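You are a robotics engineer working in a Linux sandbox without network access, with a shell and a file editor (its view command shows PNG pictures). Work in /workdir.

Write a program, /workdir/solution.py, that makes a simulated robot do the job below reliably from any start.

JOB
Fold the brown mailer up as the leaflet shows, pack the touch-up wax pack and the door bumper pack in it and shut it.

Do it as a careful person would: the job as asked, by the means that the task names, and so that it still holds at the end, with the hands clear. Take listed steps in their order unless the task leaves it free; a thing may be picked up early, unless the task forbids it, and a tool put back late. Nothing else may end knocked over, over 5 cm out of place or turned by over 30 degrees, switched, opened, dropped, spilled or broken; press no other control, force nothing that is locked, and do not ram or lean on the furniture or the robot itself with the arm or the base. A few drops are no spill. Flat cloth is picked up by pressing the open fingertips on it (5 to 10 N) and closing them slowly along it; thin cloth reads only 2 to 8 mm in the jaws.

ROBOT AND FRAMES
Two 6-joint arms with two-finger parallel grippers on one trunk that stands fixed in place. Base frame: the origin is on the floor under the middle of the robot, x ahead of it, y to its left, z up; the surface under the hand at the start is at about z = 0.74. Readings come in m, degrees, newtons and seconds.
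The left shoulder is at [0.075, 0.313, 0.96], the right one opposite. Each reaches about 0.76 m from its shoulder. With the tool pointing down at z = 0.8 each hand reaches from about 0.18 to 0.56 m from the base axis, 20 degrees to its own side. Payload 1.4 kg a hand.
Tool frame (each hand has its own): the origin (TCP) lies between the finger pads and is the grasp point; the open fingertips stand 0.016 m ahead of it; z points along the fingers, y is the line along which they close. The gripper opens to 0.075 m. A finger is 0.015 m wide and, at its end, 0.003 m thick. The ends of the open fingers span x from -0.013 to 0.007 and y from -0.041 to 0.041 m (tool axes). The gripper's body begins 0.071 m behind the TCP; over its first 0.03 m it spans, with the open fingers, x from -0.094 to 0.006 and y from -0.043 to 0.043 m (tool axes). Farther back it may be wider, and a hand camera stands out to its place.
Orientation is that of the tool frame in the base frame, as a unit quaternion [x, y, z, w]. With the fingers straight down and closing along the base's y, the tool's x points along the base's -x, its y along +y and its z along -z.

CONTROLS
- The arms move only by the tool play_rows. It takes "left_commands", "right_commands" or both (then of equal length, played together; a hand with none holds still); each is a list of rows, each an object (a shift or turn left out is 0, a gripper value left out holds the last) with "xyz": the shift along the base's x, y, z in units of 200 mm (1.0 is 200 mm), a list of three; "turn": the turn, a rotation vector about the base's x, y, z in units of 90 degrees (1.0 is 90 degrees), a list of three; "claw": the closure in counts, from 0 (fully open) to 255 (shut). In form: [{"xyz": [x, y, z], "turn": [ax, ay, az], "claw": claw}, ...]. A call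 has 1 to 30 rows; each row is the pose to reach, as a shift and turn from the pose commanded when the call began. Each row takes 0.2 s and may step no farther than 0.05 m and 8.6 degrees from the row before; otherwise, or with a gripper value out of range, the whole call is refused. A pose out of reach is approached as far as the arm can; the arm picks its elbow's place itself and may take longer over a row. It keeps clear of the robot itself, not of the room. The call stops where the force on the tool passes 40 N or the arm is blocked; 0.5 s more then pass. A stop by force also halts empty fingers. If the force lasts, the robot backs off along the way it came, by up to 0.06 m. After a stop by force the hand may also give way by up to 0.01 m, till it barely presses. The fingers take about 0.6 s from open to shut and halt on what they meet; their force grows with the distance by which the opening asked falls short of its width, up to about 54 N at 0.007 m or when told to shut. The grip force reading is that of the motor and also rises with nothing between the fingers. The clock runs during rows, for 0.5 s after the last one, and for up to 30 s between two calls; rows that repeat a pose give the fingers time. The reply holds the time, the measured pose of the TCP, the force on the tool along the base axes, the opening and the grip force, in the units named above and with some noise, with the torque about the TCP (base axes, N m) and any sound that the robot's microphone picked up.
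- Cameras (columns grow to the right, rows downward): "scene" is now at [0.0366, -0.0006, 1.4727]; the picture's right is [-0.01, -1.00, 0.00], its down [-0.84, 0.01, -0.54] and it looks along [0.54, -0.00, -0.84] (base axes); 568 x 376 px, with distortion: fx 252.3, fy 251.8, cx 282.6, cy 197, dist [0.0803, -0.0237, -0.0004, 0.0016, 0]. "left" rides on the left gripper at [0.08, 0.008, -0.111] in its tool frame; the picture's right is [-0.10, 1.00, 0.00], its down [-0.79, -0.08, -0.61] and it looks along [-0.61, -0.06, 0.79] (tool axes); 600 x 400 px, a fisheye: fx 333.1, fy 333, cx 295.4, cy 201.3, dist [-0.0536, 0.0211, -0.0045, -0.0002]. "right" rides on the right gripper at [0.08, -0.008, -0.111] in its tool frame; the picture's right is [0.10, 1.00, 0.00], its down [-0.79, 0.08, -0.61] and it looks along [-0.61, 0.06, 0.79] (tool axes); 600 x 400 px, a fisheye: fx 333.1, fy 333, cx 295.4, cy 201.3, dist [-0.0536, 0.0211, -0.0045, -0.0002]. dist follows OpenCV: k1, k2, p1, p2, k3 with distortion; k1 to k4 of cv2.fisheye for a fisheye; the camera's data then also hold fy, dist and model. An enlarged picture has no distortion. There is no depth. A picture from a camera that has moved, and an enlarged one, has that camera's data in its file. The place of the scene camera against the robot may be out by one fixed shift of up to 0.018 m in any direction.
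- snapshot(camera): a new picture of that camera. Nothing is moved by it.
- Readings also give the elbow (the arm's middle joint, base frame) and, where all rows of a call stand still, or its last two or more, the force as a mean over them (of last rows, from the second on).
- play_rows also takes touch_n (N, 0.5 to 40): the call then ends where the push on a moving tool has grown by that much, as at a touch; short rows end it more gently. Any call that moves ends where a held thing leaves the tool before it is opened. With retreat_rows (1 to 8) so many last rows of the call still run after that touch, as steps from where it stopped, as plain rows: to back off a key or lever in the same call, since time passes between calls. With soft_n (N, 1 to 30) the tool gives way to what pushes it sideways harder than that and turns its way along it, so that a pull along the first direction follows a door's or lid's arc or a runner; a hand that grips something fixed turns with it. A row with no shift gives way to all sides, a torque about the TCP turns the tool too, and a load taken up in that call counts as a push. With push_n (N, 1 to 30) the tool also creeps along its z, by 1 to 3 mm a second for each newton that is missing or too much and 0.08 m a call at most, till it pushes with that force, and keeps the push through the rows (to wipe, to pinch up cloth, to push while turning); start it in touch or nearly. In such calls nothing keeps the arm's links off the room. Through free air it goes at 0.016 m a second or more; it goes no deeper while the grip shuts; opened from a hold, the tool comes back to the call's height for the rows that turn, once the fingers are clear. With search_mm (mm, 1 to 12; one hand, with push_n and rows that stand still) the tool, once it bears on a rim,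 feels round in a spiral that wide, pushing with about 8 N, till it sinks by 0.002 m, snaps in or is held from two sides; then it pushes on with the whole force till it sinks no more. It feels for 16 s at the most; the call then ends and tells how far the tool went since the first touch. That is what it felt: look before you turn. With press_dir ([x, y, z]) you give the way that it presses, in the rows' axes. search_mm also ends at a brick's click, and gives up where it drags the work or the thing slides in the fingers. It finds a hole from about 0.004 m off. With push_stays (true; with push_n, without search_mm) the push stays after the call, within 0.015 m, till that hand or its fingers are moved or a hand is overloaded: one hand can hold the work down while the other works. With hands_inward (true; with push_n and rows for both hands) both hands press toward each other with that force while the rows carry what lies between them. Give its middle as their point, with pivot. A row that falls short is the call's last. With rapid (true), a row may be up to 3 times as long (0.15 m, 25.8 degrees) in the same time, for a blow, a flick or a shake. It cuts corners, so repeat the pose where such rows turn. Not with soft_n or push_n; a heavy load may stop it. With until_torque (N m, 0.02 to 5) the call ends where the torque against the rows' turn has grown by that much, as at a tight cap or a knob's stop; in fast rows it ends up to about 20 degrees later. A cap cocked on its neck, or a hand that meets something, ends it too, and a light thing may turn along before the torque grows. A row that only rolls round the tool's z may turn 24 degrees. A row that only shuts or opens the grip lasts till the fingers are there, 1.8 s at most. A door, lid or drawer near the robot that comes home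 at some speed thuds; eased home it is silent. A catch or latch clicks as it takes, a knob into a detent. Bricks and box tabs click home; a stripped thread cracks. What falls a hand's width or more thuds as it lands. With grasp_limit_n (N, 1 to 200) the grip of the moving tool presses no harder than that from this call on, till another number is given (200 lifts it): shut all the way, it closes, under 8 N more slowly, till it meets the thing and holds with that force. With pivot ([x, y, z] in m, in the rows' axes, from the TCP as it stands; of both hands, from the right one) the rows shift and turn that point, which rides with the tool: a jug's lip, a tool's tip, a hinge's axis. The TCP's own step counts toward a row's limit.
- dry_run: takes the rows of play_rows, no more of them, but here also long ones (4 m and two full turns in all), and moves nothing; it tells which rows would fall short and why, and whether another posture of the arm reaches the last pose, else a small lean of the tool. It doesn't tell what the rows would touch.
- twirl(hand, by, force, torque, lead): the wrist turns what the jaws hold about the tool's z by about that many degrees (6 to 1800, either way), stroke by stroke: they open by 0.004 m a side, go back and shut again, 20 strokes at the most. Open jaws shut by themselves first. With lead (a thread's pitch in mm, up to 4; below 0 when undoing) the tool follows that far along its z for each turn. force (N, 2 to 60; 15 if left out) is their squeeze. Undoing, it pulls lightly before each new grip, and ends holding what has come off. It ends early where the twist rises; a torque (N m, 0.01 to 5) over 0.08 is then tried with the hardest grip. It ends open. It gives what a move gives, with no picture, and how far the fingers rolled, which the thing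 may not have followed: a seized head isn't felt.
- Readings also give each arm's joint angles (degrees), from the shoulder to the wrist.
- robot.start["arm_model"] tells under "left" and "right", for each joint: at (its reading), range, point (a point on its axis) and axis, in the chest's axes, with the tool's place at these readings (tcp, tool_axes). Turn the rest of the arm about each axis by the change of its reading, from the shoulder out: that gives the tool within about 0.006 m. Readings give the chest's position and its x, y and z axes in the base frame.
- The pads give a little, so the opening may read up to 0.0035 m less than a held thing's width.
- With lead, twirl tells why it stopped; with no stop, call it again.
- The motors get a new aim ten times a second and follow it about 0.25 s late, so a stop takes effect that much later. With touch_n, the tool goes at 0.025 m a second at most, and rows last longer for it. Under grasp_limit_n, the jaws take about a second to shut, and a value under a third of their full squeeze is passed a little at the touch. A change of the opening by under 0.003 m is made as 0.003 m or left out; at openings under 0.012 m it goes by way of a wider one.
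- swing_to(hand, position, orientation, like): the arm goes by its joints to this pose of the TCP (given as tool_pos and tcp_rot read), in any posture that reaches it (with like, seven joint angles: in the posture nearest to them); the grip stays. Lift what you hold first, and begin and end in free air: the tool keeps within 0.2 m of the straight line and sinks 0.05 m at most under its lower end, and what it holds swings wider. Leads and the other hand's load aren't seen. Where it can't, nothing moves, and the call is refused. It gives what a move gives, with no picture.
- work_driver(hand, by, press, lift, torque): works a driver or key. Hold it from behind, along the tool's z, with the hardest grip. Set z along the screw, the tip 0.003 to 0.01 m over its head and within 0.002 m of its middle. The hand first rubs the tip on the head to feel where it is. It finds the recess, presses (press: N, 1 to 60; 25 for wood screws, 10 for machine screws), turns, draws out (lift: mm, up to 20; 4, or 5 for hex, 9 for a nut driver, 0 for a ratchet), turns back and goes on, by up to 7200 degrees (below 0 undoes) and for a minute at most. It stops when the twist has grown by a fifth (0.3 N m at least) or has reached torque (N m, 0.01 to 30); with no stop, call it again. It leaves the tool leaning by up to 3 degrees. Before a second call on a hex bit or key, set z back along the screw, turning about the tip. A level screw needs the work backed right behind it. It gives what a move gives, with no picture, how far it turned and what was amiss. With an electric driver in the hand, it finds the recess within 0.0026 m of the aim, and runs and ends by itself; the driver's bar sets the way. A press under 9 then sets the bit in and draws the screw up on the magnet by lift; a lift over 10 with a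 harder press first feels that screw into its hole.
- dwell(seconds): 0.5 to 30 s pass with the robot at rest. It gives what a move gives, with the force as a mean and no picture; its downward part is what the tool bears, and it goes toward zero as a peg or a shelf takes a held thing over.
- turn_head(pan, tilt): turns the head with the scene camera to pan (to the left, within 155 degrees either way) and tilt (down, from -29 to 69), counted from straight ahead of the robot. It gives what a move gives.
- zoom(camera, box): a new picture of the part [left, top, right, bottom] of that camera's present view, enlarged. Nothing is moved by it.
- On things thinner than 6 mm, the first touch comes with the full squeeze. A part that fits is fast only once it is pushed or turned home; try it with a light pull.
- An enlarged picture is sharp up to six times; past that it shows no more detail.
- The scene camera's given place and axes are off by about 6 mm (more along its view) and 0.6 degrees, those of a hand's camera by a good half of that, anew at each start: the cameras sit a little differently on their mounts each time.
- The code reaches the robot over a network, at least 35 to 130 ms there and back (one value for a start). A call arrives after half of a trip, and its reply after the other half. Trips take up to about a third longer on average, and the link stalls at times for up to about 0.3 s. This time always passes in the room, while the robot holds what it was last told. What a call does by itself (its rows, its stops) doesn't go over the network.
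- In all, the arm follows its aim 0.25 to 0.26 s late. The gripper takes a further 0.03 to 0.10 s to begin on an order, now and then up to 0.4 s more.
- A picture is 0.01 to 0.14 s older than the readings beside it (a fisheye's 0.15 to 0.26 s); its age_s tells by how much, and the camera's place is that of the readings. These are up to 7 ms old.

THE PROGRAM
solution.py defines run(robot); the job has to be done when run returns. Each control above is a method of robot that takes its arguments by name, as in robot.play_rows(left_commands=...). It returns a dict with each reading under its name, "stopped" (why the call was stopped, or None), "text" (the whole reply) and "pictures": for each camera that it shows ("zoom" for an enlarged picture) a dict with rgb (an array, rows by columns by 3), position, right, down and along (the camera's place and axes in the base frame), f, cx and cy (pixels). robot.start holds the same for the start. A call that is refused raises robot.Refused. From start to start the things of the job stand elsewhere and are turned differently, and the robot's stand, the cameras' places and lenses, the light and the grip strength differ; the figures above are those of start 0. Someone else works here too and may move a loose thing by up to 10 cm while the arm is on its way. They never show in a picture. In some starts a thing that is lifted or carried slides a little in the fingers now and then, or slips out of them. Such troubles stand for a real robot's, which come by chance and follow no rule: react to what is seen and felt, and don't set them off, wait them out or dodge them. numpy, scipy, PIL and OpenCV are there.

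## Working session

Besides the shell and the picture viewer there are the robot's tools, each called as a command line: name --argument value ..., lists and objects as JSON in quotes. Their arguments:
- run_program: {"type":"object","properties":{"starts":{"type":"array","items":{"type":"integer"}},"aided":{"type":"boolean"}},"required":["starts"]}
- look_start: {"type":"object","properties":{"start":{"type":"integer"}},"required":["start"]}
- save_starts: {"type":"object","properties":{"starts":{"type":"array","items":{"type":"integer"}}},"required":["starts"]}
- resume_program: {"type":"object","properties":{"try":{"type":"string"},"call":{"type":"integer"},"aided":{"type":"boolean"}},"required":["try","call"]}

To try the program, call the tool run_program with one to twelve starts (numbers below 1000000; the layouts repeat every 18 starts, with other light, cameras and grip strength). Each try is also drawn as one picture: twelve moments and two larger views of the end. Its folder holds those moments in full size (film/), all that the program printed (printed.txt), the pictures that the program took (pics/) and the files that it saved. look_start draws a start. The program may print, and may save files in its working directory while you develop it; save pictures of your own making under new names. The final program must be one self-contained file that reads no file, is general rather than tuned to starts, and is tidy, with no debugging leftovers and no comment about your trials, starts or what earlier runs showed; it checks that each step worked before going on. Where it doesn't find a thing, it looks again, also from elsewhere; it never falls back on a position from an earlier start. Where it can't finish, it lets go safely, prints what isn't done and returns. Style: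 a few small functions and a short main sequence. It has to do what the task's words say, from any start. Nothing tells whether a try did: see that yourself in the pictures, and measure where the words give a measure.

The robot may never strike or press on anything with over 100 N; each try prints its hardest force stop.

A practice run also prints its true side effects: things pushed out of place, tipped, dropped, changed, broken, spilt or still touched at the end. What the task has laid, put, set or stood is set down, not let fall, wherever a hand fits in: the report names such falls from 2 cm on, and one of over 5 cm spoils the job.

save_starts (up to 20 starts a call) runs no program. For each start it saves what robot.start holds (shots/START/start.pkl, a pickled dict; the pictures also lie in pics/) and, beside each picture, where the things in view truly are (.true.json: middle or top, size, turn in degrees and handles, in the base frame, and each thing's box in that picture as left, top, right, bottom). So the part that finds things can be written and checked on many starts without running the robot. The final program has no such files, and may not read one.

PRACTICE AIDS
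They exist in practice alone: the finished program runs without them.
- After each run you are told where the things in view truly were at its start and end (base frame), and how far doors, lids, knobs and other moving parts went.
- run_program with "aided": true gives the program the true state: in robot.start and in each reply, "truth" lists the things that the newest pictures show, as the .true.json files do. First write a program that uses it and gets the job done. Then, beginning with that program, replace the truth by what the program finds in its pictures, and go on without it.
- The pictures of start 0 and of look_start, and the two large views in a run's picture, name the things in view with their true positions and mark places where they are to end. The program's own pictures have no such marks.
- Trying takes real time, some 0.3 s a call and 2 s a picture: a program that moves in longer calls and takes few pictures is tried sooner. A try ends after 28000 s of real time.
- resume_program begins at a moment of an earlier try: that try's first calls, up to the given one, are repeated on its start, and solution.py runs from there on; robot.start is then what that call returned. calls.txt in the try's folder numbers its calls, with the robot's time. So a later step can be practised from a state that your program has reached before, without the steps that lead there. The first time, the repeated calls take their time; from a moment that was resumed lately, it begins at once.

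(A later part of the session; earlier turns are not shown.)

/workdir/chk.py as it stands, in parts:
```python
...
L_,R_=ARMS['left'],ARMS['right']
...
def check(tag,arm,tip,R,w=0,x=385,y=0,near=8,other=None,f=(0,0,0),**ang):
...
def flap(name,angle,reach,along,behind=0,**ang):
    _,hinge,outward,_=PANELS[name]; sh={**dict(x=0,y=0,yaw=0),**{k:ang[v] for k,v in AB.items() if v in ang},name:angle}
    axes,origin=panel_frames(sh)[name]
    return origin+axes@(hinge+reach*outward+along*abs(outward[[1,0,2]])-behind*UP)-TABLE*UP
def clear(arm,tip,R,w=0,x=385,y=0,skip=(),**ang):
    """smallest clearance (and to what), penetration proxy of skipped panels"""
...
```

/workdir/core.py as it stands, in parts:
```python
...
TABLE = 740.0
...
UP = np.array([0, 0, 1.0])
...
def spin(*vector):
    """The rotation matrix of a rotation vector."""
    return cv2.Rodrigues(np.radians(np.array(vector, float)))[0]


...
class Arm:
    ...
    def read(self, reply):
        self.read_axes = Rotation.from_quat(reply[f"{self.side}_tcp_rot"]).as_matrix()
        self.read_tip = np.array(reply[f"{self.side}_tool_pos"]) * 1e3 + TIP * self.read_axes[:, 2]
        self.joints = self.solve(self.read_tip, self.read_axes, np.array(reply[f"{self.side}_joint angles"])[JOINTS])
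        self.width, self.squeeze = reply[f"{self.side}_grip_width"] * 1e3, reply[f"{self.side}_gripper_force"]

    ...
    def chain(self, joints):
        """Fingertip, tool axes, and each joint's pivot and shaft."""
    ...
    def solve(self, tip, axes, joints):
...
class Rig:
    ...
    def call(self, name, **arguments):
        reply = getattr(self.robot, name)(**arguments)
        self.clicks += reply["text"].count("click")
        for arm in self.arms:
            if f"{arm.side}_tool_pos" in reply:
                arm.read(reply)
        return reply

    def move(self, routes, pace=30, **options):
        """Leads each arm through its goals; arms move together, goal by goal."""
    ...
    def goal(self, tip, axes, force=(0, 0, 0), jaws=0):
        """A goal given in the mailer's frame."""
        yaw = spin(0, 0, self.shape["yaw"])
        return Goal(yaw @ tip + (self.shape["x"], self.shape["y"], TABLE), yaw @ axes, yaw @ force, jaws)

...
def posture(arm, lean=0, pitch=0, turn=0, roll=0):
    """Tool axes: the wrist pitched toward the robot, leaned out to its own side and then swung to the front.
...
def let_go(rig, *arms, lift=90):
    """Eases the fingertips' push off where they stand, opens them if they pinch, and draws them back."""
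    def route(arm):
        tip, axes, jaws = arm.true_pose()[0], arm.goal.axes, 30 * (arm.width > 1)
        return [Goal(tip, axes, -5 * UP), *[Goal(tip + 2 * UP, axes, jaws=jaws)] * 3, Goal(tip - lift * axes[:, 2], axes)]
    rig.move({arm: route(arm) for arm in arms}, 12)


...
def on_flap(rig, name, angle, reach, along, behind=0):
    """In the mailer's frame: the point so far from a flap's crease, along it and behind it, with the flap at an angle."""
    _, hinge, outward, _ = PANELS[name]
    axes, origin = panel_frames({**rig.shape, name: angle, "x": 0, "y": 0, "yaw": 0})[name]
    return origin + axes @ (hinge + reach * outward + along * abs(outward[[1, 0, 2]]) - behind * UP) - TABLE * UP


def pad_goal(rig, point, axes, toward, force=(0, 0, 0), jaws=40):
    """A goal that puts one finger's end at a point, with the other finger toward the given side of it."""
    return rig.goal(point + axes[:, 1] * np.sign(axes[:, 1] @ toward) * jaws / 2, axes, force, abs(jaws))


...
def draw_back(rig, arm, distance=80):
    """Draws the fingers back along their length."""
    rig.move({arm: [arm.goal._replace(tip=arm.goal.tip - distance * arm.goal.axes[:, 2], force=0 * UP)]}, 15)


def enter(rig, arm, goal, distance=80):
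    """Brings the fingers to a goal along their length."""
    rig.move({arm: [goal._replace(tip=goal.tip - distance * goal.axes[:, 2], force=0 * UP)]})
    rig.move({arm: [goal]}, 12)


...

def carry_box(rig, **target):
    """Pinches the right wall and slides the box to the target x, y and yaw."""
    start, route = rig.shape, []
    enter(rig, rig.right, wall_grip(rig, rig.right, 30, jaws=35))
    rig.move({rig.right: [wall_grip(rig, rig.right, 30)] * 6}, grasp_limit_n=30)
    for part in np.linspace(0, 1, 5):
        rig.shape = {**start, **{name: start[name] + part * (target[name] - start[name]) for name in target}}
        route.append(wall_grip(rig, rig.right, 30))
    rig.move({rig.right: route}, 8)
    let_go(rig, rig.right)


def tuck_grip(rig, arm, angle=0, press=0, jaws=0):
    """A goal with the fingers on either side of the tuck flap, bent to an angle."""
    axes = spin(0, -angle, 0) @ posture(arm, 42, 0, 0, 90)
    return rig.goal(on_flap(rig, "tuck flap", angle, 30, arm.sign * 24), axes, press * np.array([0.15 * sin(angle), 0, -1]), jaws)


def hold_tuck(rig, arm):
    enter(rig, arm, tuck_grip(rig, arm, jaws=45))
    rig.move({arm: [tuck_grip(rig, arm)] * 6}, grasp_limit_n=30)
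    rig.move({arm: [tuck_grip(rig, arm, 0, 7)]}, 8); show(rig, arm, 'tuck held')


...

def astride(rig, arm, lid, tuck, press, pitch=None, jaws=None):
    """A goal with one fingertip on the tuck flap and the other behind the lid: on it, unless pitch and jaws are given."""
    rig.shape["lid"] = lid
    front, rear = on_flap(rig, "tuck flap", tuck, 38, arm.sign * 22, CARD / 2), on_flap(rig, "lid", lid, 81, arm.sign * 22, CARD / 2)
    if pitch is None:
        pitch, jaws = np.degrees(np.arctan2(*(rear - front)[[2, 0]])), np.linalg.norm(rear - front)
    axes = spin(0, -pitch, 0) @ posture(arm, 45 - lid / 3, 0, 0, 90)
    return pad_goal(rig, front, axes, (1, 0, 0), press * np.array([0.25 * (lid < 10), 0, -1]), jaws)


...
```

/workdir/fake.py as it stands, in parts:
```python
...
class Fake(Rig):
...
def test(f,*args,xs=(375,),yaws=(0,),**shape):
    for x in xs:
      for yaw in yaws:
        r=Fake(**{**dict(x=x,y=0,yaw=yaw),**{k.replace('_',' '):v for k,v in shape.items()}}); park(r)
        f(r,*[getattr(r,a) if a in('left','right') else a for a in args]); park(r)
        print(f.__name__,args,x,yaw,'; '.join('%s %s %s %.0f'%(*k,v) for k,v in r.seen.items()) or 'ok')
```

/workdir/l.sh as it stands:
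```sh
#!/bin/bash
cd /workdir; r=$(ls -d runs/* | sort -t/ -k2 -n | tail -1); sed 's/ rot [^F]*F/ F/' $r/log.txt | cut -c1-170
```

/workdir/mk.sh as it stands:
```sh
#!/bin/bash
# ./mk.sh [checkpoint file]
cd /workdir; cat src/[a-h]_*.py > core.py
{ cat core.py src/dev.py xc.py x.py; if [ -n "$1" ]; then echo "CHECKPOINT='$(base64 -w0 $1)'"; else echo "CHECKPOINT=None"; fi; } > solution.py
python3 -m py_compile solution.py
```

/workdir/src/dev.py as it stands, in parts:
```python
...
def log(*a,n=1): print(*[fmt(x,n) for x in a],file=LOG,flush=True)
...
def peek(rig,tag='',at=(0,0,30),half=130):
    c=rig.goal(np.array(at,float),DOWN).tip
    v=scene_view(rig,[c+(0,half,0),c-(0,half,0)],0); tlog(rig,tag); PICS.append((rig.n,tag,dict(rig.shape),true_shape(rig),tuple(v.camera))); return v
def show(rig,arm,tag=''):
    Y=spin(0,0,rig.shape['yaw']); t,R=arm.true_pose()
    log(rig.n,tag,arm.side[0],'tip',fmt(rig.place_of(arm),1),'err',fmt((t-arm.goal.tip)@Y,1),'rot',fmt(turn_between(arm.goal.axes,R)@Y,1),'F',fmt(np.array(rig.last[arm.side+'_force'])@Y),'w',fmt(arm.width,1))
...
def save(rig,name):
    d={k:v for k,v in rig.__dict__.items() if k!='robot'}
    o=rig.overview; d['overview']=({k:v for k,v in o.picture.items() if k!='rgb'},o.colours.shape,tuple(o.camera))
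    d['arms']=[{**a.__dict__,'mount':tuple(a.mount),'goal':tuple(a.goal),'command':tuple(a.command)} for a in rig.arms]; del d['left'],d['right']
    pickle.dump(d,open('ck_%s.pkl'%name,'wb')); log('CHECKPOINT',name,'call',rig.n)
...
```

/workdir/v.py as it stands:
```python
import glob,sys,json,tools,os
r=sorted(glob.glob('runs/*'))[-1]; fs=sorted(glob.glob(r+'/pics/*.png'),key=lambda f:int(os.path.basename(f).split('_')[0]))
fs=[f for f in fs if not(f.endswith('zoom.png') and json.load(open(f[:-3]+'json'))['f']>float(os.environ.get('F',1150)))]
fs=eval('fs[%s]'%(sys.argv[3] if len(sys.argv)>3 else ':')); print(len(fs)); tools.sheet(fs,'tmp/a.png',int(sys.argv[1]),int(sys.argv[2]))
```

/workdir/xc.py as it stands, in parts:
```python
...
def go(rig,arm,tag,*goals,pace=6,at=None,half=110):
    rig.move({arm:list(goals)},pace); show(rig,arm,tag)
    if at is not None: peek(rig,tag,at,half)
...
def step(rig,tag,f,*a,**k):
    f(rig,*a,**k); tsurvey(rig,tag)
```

View /workdir/tmp/a.png

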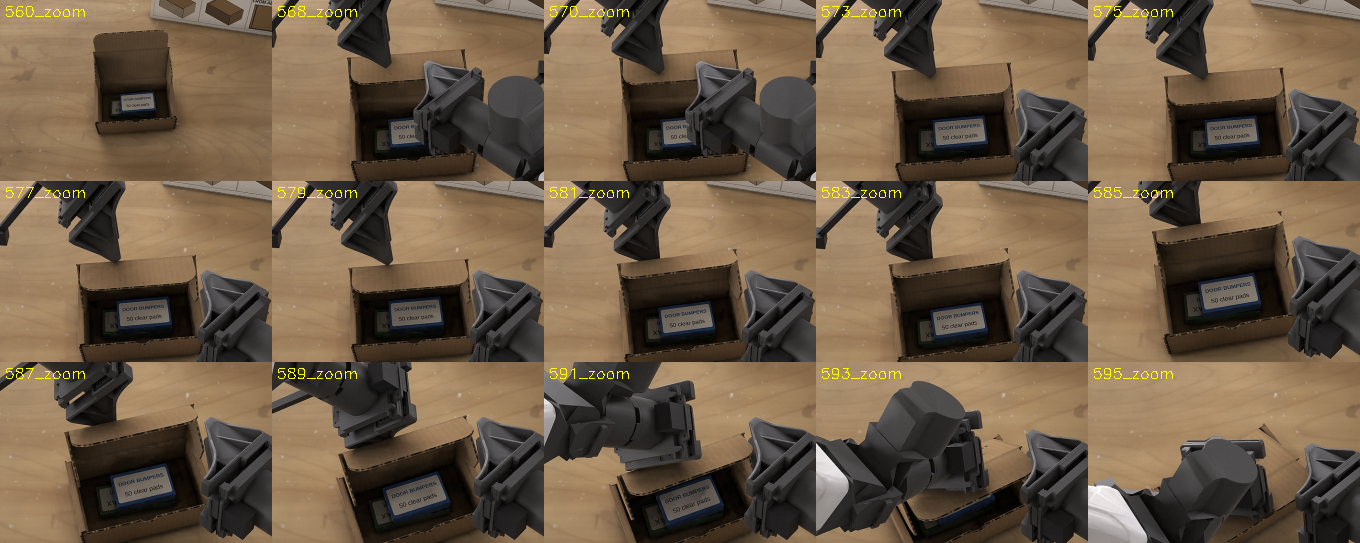

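```bash
cd /workdir
python3 - <<'E'
s=open('src/h_shut.py').read()
a=s.index('def astride')
s=s[:a]+'''def fold_tuck(rig, arm):
    hold_tuck(rig, arm)
    rig.move({arm: [tuck_grip(rig, arm, angle, 6) for angle in np.linspace(13, 80, 6)]}, 8); show(rig, arm, 'twisted')
    rig.call("dwell", seconds=8); peek(rig, 'twisted', (30, 0, 120), 200)
    rig.move({arm: [tuck_grip(rig, arm, angle, press) for angle, press in ((62, 3), (48, 0))]}, 8)
    let_go(rig, arm)


def on_tuck(rig, arm, lid, tuck, rest, gap=0):
    """A goal that holds lid and tuck flap at these angles with a fingertip on the flap, against their springiness."""
    rig.shape["lid"] = lid
    tip = on_flap(rig, "tuck flap", tuck, 42, 0, 3 + gap)
    levers = [tip - on_flap(rig, name, 0, 0, 0) for name in ("lid", "tuck flap")]
    moments = 2.8 * lid, 5 * (tuck - max(rest, 0.55 * tuck))
    along, upward = np.linalg.solve([(-lever[2], lever[0]) for lever in levers], moments)
    pitch = np.clip(0.6 * (lid + tuck) - 55, 0, 48)
    return rig.goal(tip, spin(0, -pitch, 0) @ posture(arm, 40 - pitch / 3, 0, 0, 90), (along, 0, upward))


def steer_tuck(rig):
    """Steers the tuck flap in behind the front wall with one fingertip, while the other hand backs the box."""
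    left, right = rig.arms
    lid, rest = rig.shape.get("lid", 0), rig.shape["tuck flap"]
    backing = rig.goal((62, 0, 45), spin(0, 22, 0) @ posture(left, 52, 0, 0, 90))
    rig.move({left: [backing._replace(tip=backing.tip + (30, 110, 90))]})
    rig.move({left: [backing._replace(tip=backing.tip + (15, 0, 0)), backing]}, 12); show(rig, left, 'backing')
    enter(rig, right, on_tuck(rig, right, lid, rest, rest, 6)._replace(force=0 * UP), 60); show(rig, right, 'over'); peek(rig, 'over', (0, 0, 90), 190)
    for stages in [(20, rest + 3), (38, rest + 10), (47, rest + 22), (48, 88)], [(48, 102)], [(48, 112)], [(57, 112)], [(62, 111)], [(67, 109)]:
        route = [on_tuck(rig, right, *stage, rest) for stage in stages]
        rig.move({right: route, left: [backing._replace(force=-0.5 * goal.force * (1, 1, 0)) for goal in route]}, 12)
        show(rig, right, str(stages[-1])); show(rig, left); log('   ff', right.goal.force); peek(rig, '', (0, 0, 90), 190)
    save(rig, 'in')
'''
open('src/h_shut.py','w').write(s)
E
cat > x.py <<'E'
def experiment(rig):
    rig.shape['back wall']=90
    step(rig,'tuck',fold_tuck,rig.right)
    steer_tuck(rig)
E
cat > t_q.py <<'E'
from fake import *
import core
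core.go=lambda rig,arm,tag,*g,pace=6,**k:(rig.move({arm:list(g)},pace)); core.save=lambda *a:0
box=dict(front_wall=89,back_wall=89,xs=(375,390,405),yaws=(-4,5))
test(fold_tuck,'right',**box)
test(steer_tuck,tuck_flap=46,**box)
from chk import *
box=dict(F=89,B=90,lo=90,lt=80,li=100,ro=90,rt=80,ri=100,lfe=90,rfe=90,lbe=90,rbe=90,rw=90,lw=90)
H=(L_,(62,0,45),spin(0,22,0)@posture(L_,52,0,0,90),0)
check('back',*H[:3],x=390,T=46,near=15,**box)
r=Fake(x=0,y=0,yaw=0,**{'back wall':90})
for L,T in (0,46),(38,56),(48,88),(48,112),(67,109):
    g=on_tuck(r,r.right,L,T,46); print(g.force.round(1)); check('%d %d'%(L,T),R_,g.tip-(0,0,TABLE),g.axes,x=390,other=H,f=g.force,L=L,T=T,near=12,**box)
E
./mk.sh runs/067_start11/ck_rwing.pkl; python3 t_q.py
```

```text
fold_tuck ('right',) 375 -4 ok
fold_tuck ('right',) 375 5 ok
fold_tuck ('right',) 390 -4 ok
fold_tuck ('right',) 390 5 ok
fold_tuck ('right',) 405 -4 ok
fold_tuck ('right',) 405 5 ok
steer_tuck () 375 -4 steer_tuck:1168 l j4 -5; steer_tuck:1169 l j4 -2
steer_tuck () 375 5 ok
steer_tuck () 390 -4 steer_tuck:1168 l j4 -11; steer_tuck:1169 l j4 -8
steer_tuck () 390 5 ok
steer_tuck () 405 -4 steer_tuck:1168 l j4 -24; steer_tuck:1168 l miss -60; steer_tuck:1169 l j4 -19; steer_tuck:1169 l miss -38; steer_tuck:1169 l j3 -14
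steer_tuck () 405 5 ok
back       [62  0 45] | B:fin1 tip0, L:fin0 rail0 tip8 wrist4, T:rail10, lw:fin9 rail0 wrist8 | low 36 j3 31 
[0. 0. 0.]
0 46       [ 28   0 205] | T:fin1 tip0, OTHER tip-rail 47 | low 233 j4 39 
[ 0.3  0.  -1.2]
38 56      [-53   0 150] | T:fin5 tip0, OTHER rail-fore 109 | low 180 j5 59 
[ 3.9  0.  -2.8]
48 88      [-56   0 109] | T:fin5 tip0, OTHER tip-rail 116 | low 148 j6 72 
[ 5.1  0.  -3.2]
48 112     [-42   0  99] | T:fin5 tip0, OTHER tip-rail 105 | low 127 j6 69 
[ 5.6  0.  -1.8]
67 109     [-50   0  65] | F:fin3 tip2, T:fin4 tip0, OTHER tip-tip 108 | low 85 j4 54 
```

```bash
cd /workdir; cat > t_r.py <<'E'
from chk import *
import itertools
box=dict(F=89,B=90,lo=90,lt=80,li=100,ro=90,rt=80,ri=100,lfe=90,rfe=90,lbe=90,rbe=90,rw=90,lw=90,T=46,L=-2)
res=[]
for lean,turn,roll in itertools.product((45,55,65,75),(-15,-25,-35),(-30,0,30,60,90,120)):
    R=posture(L_,lean,0,turn,roll)
    c=min(clear(L_,(62,15,45),R,x=x,y=y,skip=('B','lbe'),**box) for x,y in ((405,-10),(385,10)))
    res.append((c[0],c[1],lean,turn,roll))
for r in sorted(res,reverse=True)[:10]: print(r)
for r in sorted(res,reverse=True)[:3]: check('',L_,(62,15,45),posture(L_,r[2],0,r[3],r[4]),x=395,near=20,**box)
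E
python3 t_r.py
```

```text
(np.float64(7.290072714028646), 'j3', 75, -15, -30)
(np.float64(6.539579977204007), 'L:fin', 75, -15, 0)
(np.float64(6.085195429461379), 'L:fin', 65, -15, -30)
(np.float64(4.3964642239241005), 'L:fin', 65, -15, 0)
(np.float64(3.766798839409135), 'L:fin', 75, -15, 30)
(np.float64(3.176363884111782), 'L:fin', 55, -15, -30)
(np.float64(2.6224793721095323), 'L:fin', 55, -15, 0)
(np.float64(1.4653168636171618), 'lw:rail', 65, -15, 30)
(np.float64(1.3556472136768596), 'L:fin', 45, -15, 0)
(np.float64(0.0), 'lw:cam', 45, -15, -30)
           [62 15 45] | B:fin0 rail18 tip0, L:fin8 tip11, lbe:fin7 rail18, lw:fin15, lo:fin6 rail15, lt:fin17, li:fin10 | low -14 j3 13 
           [62 15 45] | B:fin0 tip0, L:fin6 rail16 tip14, lbe:fin18, lw:fin15 rail17, lo:fin17, li:fin20 | low 26 j5 13 
           [62 15 45] | B:fin0 rail16 tip0, L:fin6 tip10, lbe:fin7 rail16, lw:fin9, lo:fin6 rail13, lt:fin11 rail17, li:fin10 | low 5 j3 18 
```

```bash
cd /workdir; sed -i 's/backing = rig.goal((62, 0, 45), spin(0, 22, 0) @ posture(left, 52, 0, 0, 90))/backing = rig.goal((65, 5, 46), posture(left, 68, 0, -20))/; s/backing.tip + (30, 110, 90)/backing.tip + (5, 130, 70)/; s/backing.tip + (15, 0, 0)/backing.tip + (9, 0, 0)/' src/h_shut.py; cat > t_q.py <<'E'
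from fake import *
import core
core.go=lambda rig,arm,tag,*g,pace=6,**k:(rig.move({arm:list(g)},pace)); core.save=lambda *a:0
box=dict(front_wall=89,back_wall=89,xs=(375,390,405),yaws=(0,5))
test(steer_tuck,tuck_flap=46,**box)
E
./mk.sh runs/067_start11/ck_rwing.pkl; python3 t_q.py
```

```text
steer_tuck () 375 0 steer_tuck:1168 l j4 -24; steer_tuck:1169 l j4 -21; steer_tuck:1169 l j3 -1
steer_tuck () 375 5 steer_tuck:1168 l j4 -10; steer_tuck:1169 l j4 -6
steer_tuck () 390 0 steer_tuck:1168 l j4 -270; steer_tuck:1168 l miss -117; steer_tuck:1169 l j4 -401; steer_tuck:1169 l miss -75; steer_tuck:1173 l j4 -349; park:617 l j4 -350
steer_tuck () 390 5 steer_tuck:1168 l j4 -16; steer_tuck:1169 l j4 -12
steer_tuck () 405 0 steer_tuck:1168 l j4 -433; steer_tuck:1168 l miss -133; steer_tuck:1168 l lead -3; steer_tuck:1169 l j4 -3983; steer_tuck:1169 l miss -284; steer_tuck:1169 l lead -163; steer_tuck:1173 l j4 -3962; steer_tuck:1173 l miss -61; park:617 l j4 -3952
steer_tuck () 405 5 steer_tuck:1168 l j4 -28; steer_tuck:1168 l miss -39; steer_tuck:1169 l j4 -23; steer_tuck:1169 l miss -28; steer_tuck:1169 l j3 -13
```

resume_program --try "067_start11" --call 489 --aided true

```text
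start 11: the program ran to its end; ended at 939 s after 14 calls; force stops 0; side effects: none; picture: runs/069_start11/film.png
truly, at the start (base frame, m): brown mailer middle [0.404, -0.057, 0.741], turned -54.0 degrees; touch-up wax pack middle [0.473, 0.249, 0.749], turned 162.0 degrees; brown mailer inside top [0.407, -0.055, 0.743], turned -54.0 degrees; door bumper pack middle [0.513, -0.408, 0.749], turned 157.0 degrees; black bar pull middle [0.531, 0.65, 0.825], turned -95.0 degrees; cabinet hinge carton middle [0.37, 0.73, 0.832], turned 180.0 degrees; brown mailer right front ear middle [0.402, -0.201, 0.741], turned to -0.0 degrees (shut 90.0, open 0.0); brown mailer left lid wing middle [0.482, 0.131, 0.741], turned to 0.0 degrees (shut 90.0, open 0.0); brown mailer left inner wall middle [0.289, 0.099, 0.741], turned to 0.0 degrees (shut 90.0, open 0.0)
truly, at the end (base frame, m): brown mailer middle [0.403, 0.012, 0.741], turned -85.0 degrees; touch-up wax pack middle [0.403, 0.018, 0.752], turned 93.0 degrees; brown mailer inside top [0.407, 0.012, 0.743], turned -85.0 degrees; door bumper pack middle [0.408, 0.006, 0.77], turned -84.0 degrees; cabinet hinge carton middle [0.37, 0.73, 0.832], turned 180.0 degrees; black bar pull middle [0.531, 0.65, 0.825], turned -95.0 degrees; brown mailer left lid wing middle [0.428, 0.096, 0.86], turned to 91.2 degrees (shut 90.0, open 0.0); brown mailer right wall top middle [0.411, -0.078, 0.805], turned to 76.5 degrees (shut 90.0, open 0.0); brown mailer left wall top middle [0.394, 0.102, 0.805], turned to 79.7 degrees (shut 90.0, open 0.0); brown mailer right lid wing middle [0.444, -0.067, 0.86], turned to 88.0 degrees (shut 90.0, open 0.0); brown mailer left outer wall middle [0.394,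 0.105, 0.773], turned to 89.6 degrees (shut 90.0, open 0.0); brown mailer right outer wall middle [0.411, -0.081, 0.773], turned to 89.7 degrees (shut 90.0, open 0.0); brown mailer right inner wall middle [0.411, -0.074, 0.775], turned to 102.6 degrees (shut 90.0, open 0.0); brown mailer left inner wall middle [0.395, 0.098, 0.775], turned to 99.5 degrees (shut 90.0, open 0.0)
truly, parts that move: brown mailer right front ear turns from 90 (shut) to 0 (open) degrees: -0 at the start, -0 to 89.5 on the way, 89.5 at the end; brown mailer left lid wing turns from 90 (shut) to 0 (open) degrees: 0 at the start, 0 to 91.2 on the way, 91.2 at the end; brown mailer left inner wall turns from 90 (shut) to 0 (open) degrees: 0 at the start, 0 to 99.6 on the way, 99.5 at the end; brown mailer right wall top turns from 90 (shut) to 0 (open) degrees: 76.5 at the start, 76.5 to 76.5 on the way, 76.5 at the end; brown mailer right lid wing turns from 90 (shut) to 0 (open) degrees: 88 at the start, 88 to 88 on the way, 88 at the end; brown mailer left wall top turns from 90 (shut) to 0 (open) degrees: 79.7 at the start, 79.7 to 79.7 on the way, 79.7 at the end; brown mailer right outer wall turns from 90 (shut) to 0 (open) degrees: 89.7 at the start, 89.7 to 89.7 on the way, 89.7 at the end; brown mailer left outer wall turns from 90 (shut) to 0 (open) degrees: 89.6 at the start, 89.6 to 89.6 on the way, 89.6 at the end
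```

```bash
cd /workdir; sed -i 's/| cut -c1-170/| sed "s\/ lo=90 lt=[78]. li=10. ro=90 rt=[78]. ri=10.\/\/" | cut -c1-170/' l.sh; ./l.sh; F=1300 python3 v.py 5 272
```

```text
493 tuck held r tip 56.0 -25.5 196.3 err -0.6 -1.5 -7.1 F 1 0 8 w 2.3
494 twisted r tip 28.4 -26.9 180.7 err 1.3 -2.9 2.1 F -3 -1 10 w 2.3
496 twisted TRUE 403 10 5 tilt 1 z 743.0 F=90 B=90 L=3 lw=91 rw=88 T=80
503 tuck TRUE 403 12 5  F=89 lfe=90 rfe=90 lw=91 rw=88
CHECKPOINT tuck call 503
Traceback (most recent call last):
  File "solution.py", line 1239, in run
    try: experiment(rig)
         ~~~~~~~~~~^^^^^
  File "solution.py", line 1265, in experiment
    steer_tuck(rig)
    ~~~~~~~~~~^^^^^
  File "solution.py", line 1166, in steer_tuck
    lid, rest = rig.shape.get("lid", 0), rig.shape["tuck flap"]
                                         ~~~~~~~~~^^^^^^^^^^^^^
KeyError: 'tuck flap'

3
```

View /workdir/tmp/a.png

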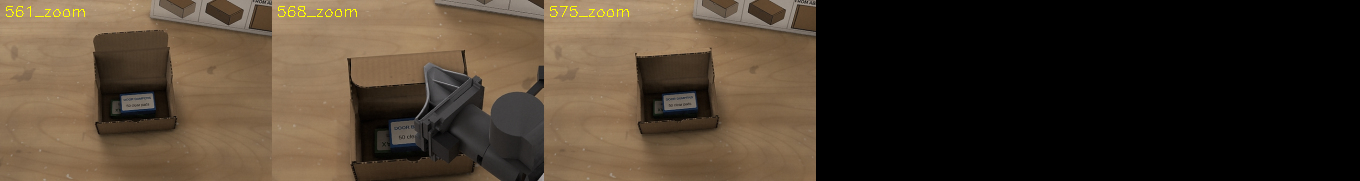

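```bash
cd /workdir; cat > t_r.py <<'E'
from chk import *
import itertools
box=dict(F=89,B=90,lo=90,lt=80,li=100,ro=90,rt=80,ri=100,lfe=90,rfe=90,lbe=90,rbe=90,rw=90,lw=90)
Ts=(0,30,60,80,95,105,115)
pts={T:flap('tuck flap',T,28,-26,**box) for T in Ts}
def margin(A,x,y,yaw,t,R):
    Y=spin(0,0,yaw); t=Y@t+(x,y,TABLE); q=A.solve(t,Y@R,A.home); m=np.minimum(q-A.limits[:,0],A.limits[:,1]-q); m[2]=q[2]-42
    return (round(m.min()),m.argmin()+1) if np.linalg.norm(A.chain(q)[0]-t)<1 else (-99,0)
print('x y yaw | Pmax lean elbow0 | backing | pusher start, end')
for x,y,yaw in itertools.product((390,420,450),(0,60,120),(10,25,40)):
    best=[]
    for lean in 42,52,62,70:
     Y=spin(0,0,yaw); q=np.array([20,40,90,20,50,-60.]); Q=[]
     for T in Ts:
        R=Y@spin(0,-T,0)@posture(R_,lean,0,0,90); t=Y@pts[T]+(x,y,TABLE)
        q=R_.solve(t,R,q); Q.append(q if np.linalg.norm(R_.chain(q)[0]-t)<1 else q*0)
     Q=np.array(Q)
     if Q[0,2]>46 and Q[:,4].min()>12: best.append((round(np.interp(84,-Q[2:,3],Ts[2:])),lean,round(Q[0,2])))
    b=max((margin(L_,x,y,yaw,(64,5,46),posture(L_,lean,0,-28,roll)),lean,roll) for lean in (45,60) for roll in (0,45))
    p=[margin(R_,x,y,yaw,t,spin(0,-P,0)@posture(R_,40-P/3,0,0,90)) for t,P in (((28,0,205),0),((-50,0,65),48))]
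    print(x,y,yaw,'|',max(best,default=None),'|',b,'|',p)
E
python3 t_r.py | sed 's/np.int64//g'
```

```text
x y yaw | Pmax lean elbow0 | backing | pusher start, end
390 0 10 | (83, 70, 84) | ((21, (3)), 45, 45) | [(28, (4)), (47, (4))]
390 0 25 | None | ((45, (3)), 45, 45) | [(9, (4)), (43, (6))]
390 0 40 | None | ((51, (5)), 45, 45) | [(-99, 0), (25, (6))]
390 60 10 | (86, 70, 84) | ((27, (3)), 45, 45) | [(17, (3)), (55, (4))]
390 60 25 | None | ((44, (5)), 45, 45) | [(-11, (3)), (48, (6))]
390 60 40 | None | ((48, (5)), 45, 45) | [(-99, 0), (32, (6))]
390 120 10 | (91, 70, 78) | ((26, (4)), 45, 45) | [(-5, (3)), (63, (4))]
390 120 25 | None | ((43, (5)), 45, 45) | [(-99, 0), (51, (6))]
390 120 40 | None | ((45, (5)), 45, 45) | [(-99, 0), (37, (6))]
420 0 10 | (87, 70, 71) | ((1, (3)), 45, 45) | [(17, (3)), (48, (4))]
420 0 25 | None | ((34, (3)), 45, 45) | [(-12, (3)), (40, (6))]
420 0 40 | None | ((51, (5)), 45, 45) | [(-99, 0), (22, (6))]
420 60 10 | (90, 70, 71) | ((10, (3)), 45, 45) | [(1, (3)), (56, (4))]
420 60 25 | None | ((37, (3)), 45, 45) | [(-99, 0), (45, (6))]
420 60 40 | None | ((48, (5)), 45, 45) | [(-99, 0), (29, (6))]
420 120 10 | (96, 70, 65) | ((12, (3)), 45, 45) | [(-99, 0), (62, (6))]
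420 120 25 | None | ((37, (3)), 45, 45) | [(-99, 0), (49, (6))]
420 120 40 | None | ((45, (5)), 45, 45) | [(-99, 0), (34, (6))]
450 0 10 | (91, 70, 55) | ((-99, 0), 60, 45) | [(-1, (3)), (50, (4))]
450 0 25 | None | ((28, (3)), 60, 45) | [(-99, 0), (38, (6))]
450 0 40 | None | ((45, (3)), 45, 45) | [(-99, 0), (20, (6))]
450 60 10 | (94, 70, 56) | ((-99, 0), 60, 45) | [(-99, 0), (56, (6))]
450 60 25 | None | ((27, (3)), 60, 45) | [(-99, 0), (43, (6))]
450 60 40 | None | ((47, (5)), 45, 45) | [(-99, 0), (27, (6))]
450 120 10 | (101, 70, 49) | ((-99, 0), 60, 45) | [(-99, 0), (59, (6))]
450 120 25 | None | ((24, (3)), 45, 45) | [(-99, 0), (46, (6))]
450 120 40 | None | ((45, (5)), 45, 45) | [(-99, 0), (32, (6))]
```

```bash
cd /workdir; cat > t_r.py <<'E'
from chk import *
import itertools
box=dict(F=89,B=90,lo=90,lt=80,li=100,ro=90,rt=80,ri=100,lfe=90,rfe=90,lbe=90,rbe=90,rw=90,lw=90,T=46,L=-2)
def margin(A,x,y,yaw,t,R):
    Y=spin(0,0,yaw); t=Y@t+(x,y,TABLE); q=A.solve(t,Y@R,A.home); m=np.minimum(q-A.limits[:,0],A.limits[:,1]-q); m[2]=q[2]-42
    return (round(m.min()),int(m.argmin()+1)) if np.linalg.norm(A.chain(q)[0]-t)<1 else (-99,0)
for lean,turn,roll in itertools.product((45,55,65),(-22,-30,-38),(0,30,60)):
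    R=posture(L_,lean,0,turn,roll); c=clear(L_,(62,5,46),R,x=300,y=60,skip=('B','lbe'),**box)
    print(lean,turn,roll,'%.0f %s'%c,[margin(L_,385,10,yaw,(64,5,46),R) for yaw in (4,10,16)])
E
python3 t_r.py
```

```text
45 -22 0 3 L:fin [(16, 3), (28, 3), (39, 3)]
45 -22 30 0 L:rail [(19, 3), (30, 3), (40, 3)]
45 -22 60 0 L:fin [(27, 3), (37, 3), (45, 5)]
45 -30 0 5 L:fin [(-5, 3), (13, 3), (26, 3)]
45 -30 30 0 L:rail [(3, 3), (17, 3), (29, 3)]
45 -30 60 0 L:rail [(15, 3), (26, 3), (36, 3)]
45 -38 0 7 L:fin [(-99, 0), (-9, 3), (11, 3)]
45 -38 30 5 L:rail [(-99, 0), (0, 3), (16, 3)]
45 -38 60 3 L:rail [(-3, 3), (13, 3), (25, 3)]
55 -22 0 5 L:fin [(15, 3), (29, 3), (34, 5)]
55 -22 30 0 L:rail [(19, 3), (32, 3), (35, 5)]
55 -22 60 0 L:rail [(28, 3), (34, 5), (35, 5)]
55 -30 0 7 L:fin [(-99, 0), (11, 3), (26, 3)]
55 -30 30 6 L:rail [(-4, 3), (16, 3), (30, 3)]
55 -30 60 0 L:rail [(11, 3), (25, 3), (33, 5)]
55 -38 0 9 L:fin [(-99, 0), (-99, 0), (7, 3)]
55 -38 30 9 L:fin [(-99, 0), (-10, 3), (13, 3)]
55 -38 60 7 L:tip [(-99, 0), (7, 3), (23, 3)]
65 -22 0 7 L:fin [(11, 3), (23, 5), (24, 5)]
65 -22 30 3 L:rail [(17, 3), (23, 5), (24, 5)]
65 -22 60 0 L:rail [(23, 5), (23, 5), (25, 5)]
65 -30 0 9 L:fin [(-99, 0), (4, 3), (23, 5)]
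65 -30 30 10 L:fin [(-99, 0), (11, 3), (23, 5)]
65 -30 60 8 L:tip [(1, 3), (22, 3), (23, 5)]
65 -38 0 -1 j4 [(-99, 0), (-99, 0), (-3, 3)]
65 -38 30 1 j4 [(-99, 0), (-99, 0), (5, 3)]
65 -38 60 4 j4 [(-99, 0), (-6, 3), (17, 3)]
```

```bash
cd /workdir; python3 - <<'E'
s=open('src/h_shut.py').read()
a=s.index('def carry_box'); b=s.index('def tuck_grip')
s=s[:a]+'''def carry_box(rig, **target):
    """Pinches the front wall and slides the box to the target x, y and yaw."""
    def grip(jaws=0):
        return rig.goal(on_flap(rig, "front wall", 90, 42, -22), posture(rig.right, 38, 0, 0, 90), jaws=jaws)
    start, route = rig.shape, []
    enter(rig, rig.right, grip(32))
    rig.move({rig.right: [grip()] * 6}, grasp_limit_n=30)
    for part in np.linspace(0, 1, 5):
        rig.shape = {**start, **{name: start[name] + part * (target[name] - start[name]) for name in target}}
        route.append(grip())
    rig.move({rig.right: route}, 8)
    let_go(rig, rig.right)


'''+s[b:]
s=s.replace('(65, 5, 46), posture(left, 68, 0, -20))','(63, 2, 46), posture(left, 58, 0, -26, 10))').replace('(5, 130, 70)','(-20, 150, 90)')
open('src/h_shut.py','w').write(s)
E
cat > x.py <<'E'
def experiment(rig):
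    rig.shape['back wall']=90; rig.shape['tuck flap']=46
    step(rig,'carry',carry_box,x=380,y=10,yaw=14)
    steer_tuck(rig)
E
cat > t_q.py <<'E'
from fake import *
import core
core.go=lambda rig,arm,tag,*g,pace=6,**k:(rig.move({arm:list(g)},pace)); core.save=lambda *a:0
box=dict(front_wall=89,back_wall=89,xs=(375,388),yaws=(11,17))
test(steer_tuck,tuck_flap=46,**box)
test(lambda r:carry_box(r,x=380,y=10,yaw=14),front_wall=89,xs=(360,440),yaws=(-10,10))
E
./mk.sh runs/069_start11/ck_tuck.pkl; python3 t_q.py
```

```text
steer_tuck () 375 11 ok
steer_tuck () 375 17 steer_tuck:1172/enter:801 r j4 -1
steer_tuck () 388 11 steer_tuck:1170 l j4 -1
steer_tuck () 388 17 steer_tuck:1172/enter:801 r j4 -5; steer_tuck:1172/enter:802 r j4 -1
<lambda> () 360 -10 ok
<lambda> () 360 10 ok
<lambda> () 440 -10 ok
<lambda> () 440 10 ok
```

resume_program --try "069_start11" --call 503 --aided true

```text
start 11: the program ran to its end; ended at 980 s after 27 calls; force stops 0; side effects: care box back is still touched; picture: runs/070_start11/film.png
truly, at the start (base frame, m): brown mailer middle [0.404, -0.057, 0.741], turned -54.0 degrees; touch-up wax pack middle [0.473, 0.249, 0.749], turned 162.0 degrees; brown mailer inside top [0.407, -0.055, 0.743], turned -54.0 degrees; door bumper pack middle [0.513, -0.408, 0.749], turned 157.0 degrees; black bar pull middle [0.531, 0.65, 0.825], turned -95.0 degrees; cabinet hinge carton middle [0.37, 0.73, 0.832], turned 180.0 degrees; brown mailer right front ear middle [0.402, -0.201, 0.741], turned to -0.0 degrees (shut 90.0, open 0.0); brown mailer left lid wing middle [0.482, 0.131, 0.741], turned to 0.0 degrees (shut 90.0, open 0.0); brown mailer left inner wall middle [0.289, 0.099, 0.741], turned to 0.0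 degrees (shut 90.0, open 0.0)
truly, at the end (base frame, m): brown mailer middle [0.392, 0.018, 0.741], turned -73.0 degrees; touch-up wax pack middle [0.392, 0.024, 0.752], turned 104.0 degrees; brown mailer inside top [0.396, 0.019, 0.743], turned -73.0 degrees; door bumper pack middle [0.399, 0.013, 0.77], turned -72.0 degrees; brown mailer back wall middle [0.446, 0.034, 0.773], turned to 91.1 degrees (shut 90.0, open 0.0); brown mailer front wall middle [0.338, 0.001, 0.773], turned to 89.4 degrees (shut 90.0, open 0.0); brown mailer lid middle [0.426, 0.028, 0.856], turned to 20.7 degrees (shut 90.0, open 0.0); brown mailer right wall top middle [0.419, -0.068, 0.805], turned to 76.5 degrees (shut 90.0, open 0.0); brown mailer right front ear middle [0.389, -0.078, 0.772], turned to 89.5 degrees (shut 90.0, open 0.0); brown mailer right lid wing middle [0.429, -0.057, 0.847], turned to 87.9 degrees (shut 90.0, open 0.0); brown mailer right inner wall middle [0.418, -0.065, 0.775], turned to 102.7 degrees (shut 90.0, open 0.0); brown mailer right outer wall middle [0.42, -0.071, 0.773], turned to 89.7 degrees (shut 90.0, open 0.0); brown mailer tuck flap middle [0.38, 0.014, 0.911], turned to 59.5 degrees (shut 90.0, open 0.0); brown mailer left inner wall middle [0.367, 0.1, 0.775], turned to 99.5 degrees (shut 90.0, open 0.0); brown mailer left wall top middle [0.366, 0.104, 0.805], turned to 79.7 degrees (shut 90.0, open 0.0); brown mailer left lid wing middle [0.381, 0.1, 0.847], turned to 91.0 degrees (shut 90.0, open 0.0)
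truly, parts that move: brown mailer right front ear turns from 90 (shut) to 0 (open) degrees: -0 at the start, -0 to 89.5 on the way, 89.5 at the end; brown mailer left lid wing turns from 90 (shut) to 0 (open) degrees: 0 at the start, 0 to 91.2 on the way, 91 at the end; brown mailer left inner wall turns from 90 (shut) to 0 (open) degrees: 0 at the start, 0 to 99.6 on the way, 99.5 at the end; brown mailer right wall top turns from 90 (shut) to 0 (open) degrees: 76.5 at the start, 76.5 to 76.5 on the way, 76.5 at the end; brown mailer right lid wing turns from 90 (shut) to 0 (open) degrees: 88 at the start, 87.9 to 88 on the way, 87.9 at the end; brown mailer left wall top turns from 90 (shut) to 0 (open) degrees: 79.7 at the start, 79.7 to 79.7 on the way, 79.7 at the end; brown mailer right outer wall turns from 90 (shut) to 0 (open) degrees: 89.7 at the start, 89.7 to 89.7 on the way, 89.7 at the end; brown mailer left outer wall turns from 90 (shut) to 0 (open) degrees: 89.6 at the start, 89.6 to 89.7 on the way, 89.6 at the end
```

```bash
cd /workdir; ./l.sh; F=1300 python3 v.py 5 272
```

```text
513 carry TRUE 403 21 16  F=89 lfe=90 rfe=90 lw=91 rw=88 T=46
CHECKPOINT carry call 513
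515 backing l tip 62.4 4.4 41.2 err -0.6 2.4 -4.8 F 11 -2 -3 w 0.0
517 over r tip 33.4 -0.9 205.3 err 0.8 -0.9 -3.7 F 5 0 2 w 0.0
518 over TRUE 402 21 16  F=89 B=90 lfe=90 lo=90 lt=80 li=100 rt=76 ri=103 lw=91 rw=88 T=47
519 (48, 88) r tip -51.7 -2.1 111.9 err 4.2 -2.1 2.8 F 2 2 1 w 0.0
519  l tip 60.1 4.6 41.1 err -2.9 2.6 -4.9 F 6 -1 -2 w 0.0
   ff 3.8 1.0 -2.8
520  TRUE 402 21 16  F=89 B=91 lfe=90 lo=90 lt=80 li=100 rt=76 ri=103 L=46 lw=91 rw=88 T=100
521 (48, 102) r tip -42.1 -3.0 104.7 err 6.1 -3.0 2.3 F -1 -2 3 w 0.0
521  l tip 60.0 4.7 41.1 err -3.0 2.7 -4.9 F 5 -0 -3 w 0.0
   ff 4.4 1.1 -3.0
522  TRUE 402 21 16  F=89 B=91 lfe=90 lo=90 lt=80 li=100 rt=76 ri=103 L=38 lw=91 rw=88 T=117
523 (48, 112) r tip -33.9 -12.0 96.5 err 7.9 -12.0 -2.3 F 1 -0 3 w 0.0
523  l tip 52.5 5.0 40.3 err -10.5 3.0 -5.7 F 1 -0 -1 w 0.0
   ff 5.0 1.2 -3.2
524  TRUE 394 18 17  F=89 B=91 L=21 lw=91 rw=88 T=60
525 (57, 112) r tip -36.2 -10.9 85.6 err 9.8 -10.9 2.7 F 2 -1 3 w 0.0
525  l tip 52.6 5.0 40.4 err -10.4 3.0 -5.6 F 2 0 -1 w 0.0
   ff 5.3 1.3 -2.6
526  TRUE 394 18 17  F=89 B=91 L=21 lw=91 rw=88 T=60
527 (62, 111) r tip -36.8 -9.6 78.3 err 11.2 -9.6 4.2 F 1 0 2 w 0.0
527  l tip 50.7 5.9 40.6 err -12.3 3.9 -5.4 F -1 1 0 w 0.0
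   ff 5.4 1.4 -2.2
528  TRUE 392 18 17  F=89 B=91 L=21 lw=91 rw=88 T=60
529 (67, 109) r tip -37.4 -9.0 72.0 err 12.5 -9.0 6.9 F 0 -0 3 w 0.0
529  l tip 50.7 5.9 40.7 err -12.3 3.9 -5.3 F -0 1 -1 w 0.0
   ff 5.5 1.4 -1.8
530  TRUE 392 18 17  F=89 B=91 L=21 lw=91 rw=88 T=60
CHECKPOINT in call 530
9
```

View /workdir/tmp/a.png

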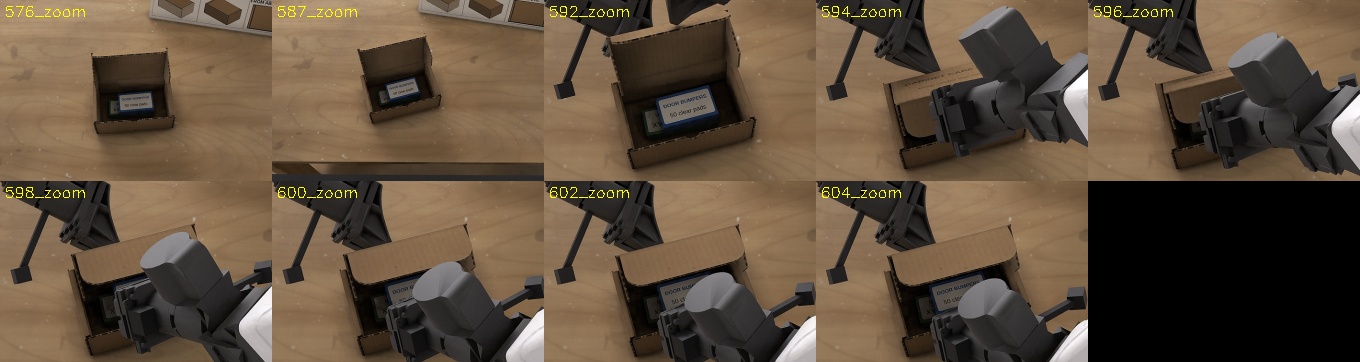

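```bash
cd /workdir; python3 - <<'E'
s=open('src/h_shut.py').read()
a=s.index('def on_tuck')
s=s[:a]+'''def astride(rig, arm, lid, tuck, rest, gap=0):
    """A goal that holds lid and tuck flap at these angles against their springiness, with a fingertip on each."""
    rig.shape["lid"] = lid
    front, rear = on_flap(rig, "tuck flap", tuck, 40, 0, 4 + gap), on_flap(rig, "lid", lid, 76, 0, 3)
    levers = [front - on_flap(rig, name, 0, 0, 0) for name in ("lid", "tuck flap")]
    moments = 2.6 * lid, 4.5 * (tuck - max(rest, 0.55 * tuck))
    along, upward = np.linalg.solve([(-lever[2], lever[0]) for lever in levers], moments)
    pitch = max(6, np.degrees(np.arctan2(*(rear - front)[[2, 0]])))
    return pad_goal(rig, front, pitched(arm, pitch), (1, 0, 0), (along, 0, upward), min(62, np.linalg.norm(rear - front)))


def pitched(arm, pitch):
    return spin(0, -pitch, 0) @ posture(arm, 42 - pitch / 2, 0, 0, 90)


def on_lid(rig, arm, lid, pitch, press, jaws):
    return pad_goal(rig, on_flap(rig, "lid", lid, 76, 0, 3), pitched(arm, pitch), (-1, 0, 0), -press * UP, jaws)


def shut_lid(rig):
    """Takes the corner of lid and tuck flap between the fingers and steers it in, while the other hand backs the box."""
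    left, right = rig.arms
    lid, rest = rig.shape.get("lid", 0), rig.shape["tuck flap"]
    backing = rig.goal((63, 2, 46), posture(left, 58, 0, -26, 10))
    rig.move({left: [backing._replace(tip=backing.tip + (-20, 150, 90))]})
    rig.move({left: [backing._replace(tip=backing.tip + (9, 0, 0)), backing]}, 12); show(rig, left, 'backing')
    enter(rig, right, astride(rig, right, lid, rest, rest, 6)._replace(force=0 * UP), 50); show(rig, right, 'over')
    for stages in [(20, rest + 3), (38, rest + 10), (47, rest + 22), (48, 88)], [(49, 102)], [(50, 113)], [(58, 113)], [(63, 112)], [(69, 110)]:
        route = [astride(rig, right, *stage, rest) for stage in stages]
        rig.move({right: route, left: [backing._replace(force=-0.5 * goal.force * (1, 1, 0)) for goal in route]}, 12)
        show(rig, right, str(stages[-1])); show(rig, left); peek(rig, '', (0, 0, 90), 190)
    save(rig, 'in')
    rig.move({right: [on_lid(rig, right, 70, 25, 3, 56), on_lid(rig, right, 71, 10, 3, 68)], left: [backing]}, 8); show(rig, right, 'opened'); peek(rig, '', (0, 0, 90), 190)
    go(rig, right, '80', on_lid(rig, right, 80, 10, 4, 68), at=(0, 0, 90), half=190)
    go(rig, right, '90', on_lid(rig, right, 91, 10, 6, 68), at=(0, 0, 90), half=190)
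    rig.call("dwell", seconds=8); peek(rig, 'dwelt', (0, 0, 90), 190)
    draw_back(rig, right)
    draw_back(rig, left)
'''
open('src/h_shut.py','w').write(s)
E
cat > x.py <<'E'
def experiment(rig):
    step(rig,'shut',shut_lid)
    rig.call('dwell',seconds=10); peek(rig,'end',(0,0,40),140)
E
cat > t_q.py <<'E'
from fake import *
import core
core.go=lambda rig,arm,tag,*g,pace=6,**k:(rig.move({arm:list(g)},pace)); core.save=lambda *a:0
box=dict(front_wall=89,back_wall=89,xs=(375,390),yaws=(11,15))
test(shut_lid,tuck_flap=46,**box)
E
./mk.sh runs/070_start11/ck_carry.pkl; python3 t_q.py
```

```text
shut_lid () 375 11 ok
shut_lid () 375 15 ok
shut_lid () 390 11 shut_lid:1178 l j4 -2
shut_lid () 390 15 ok
```

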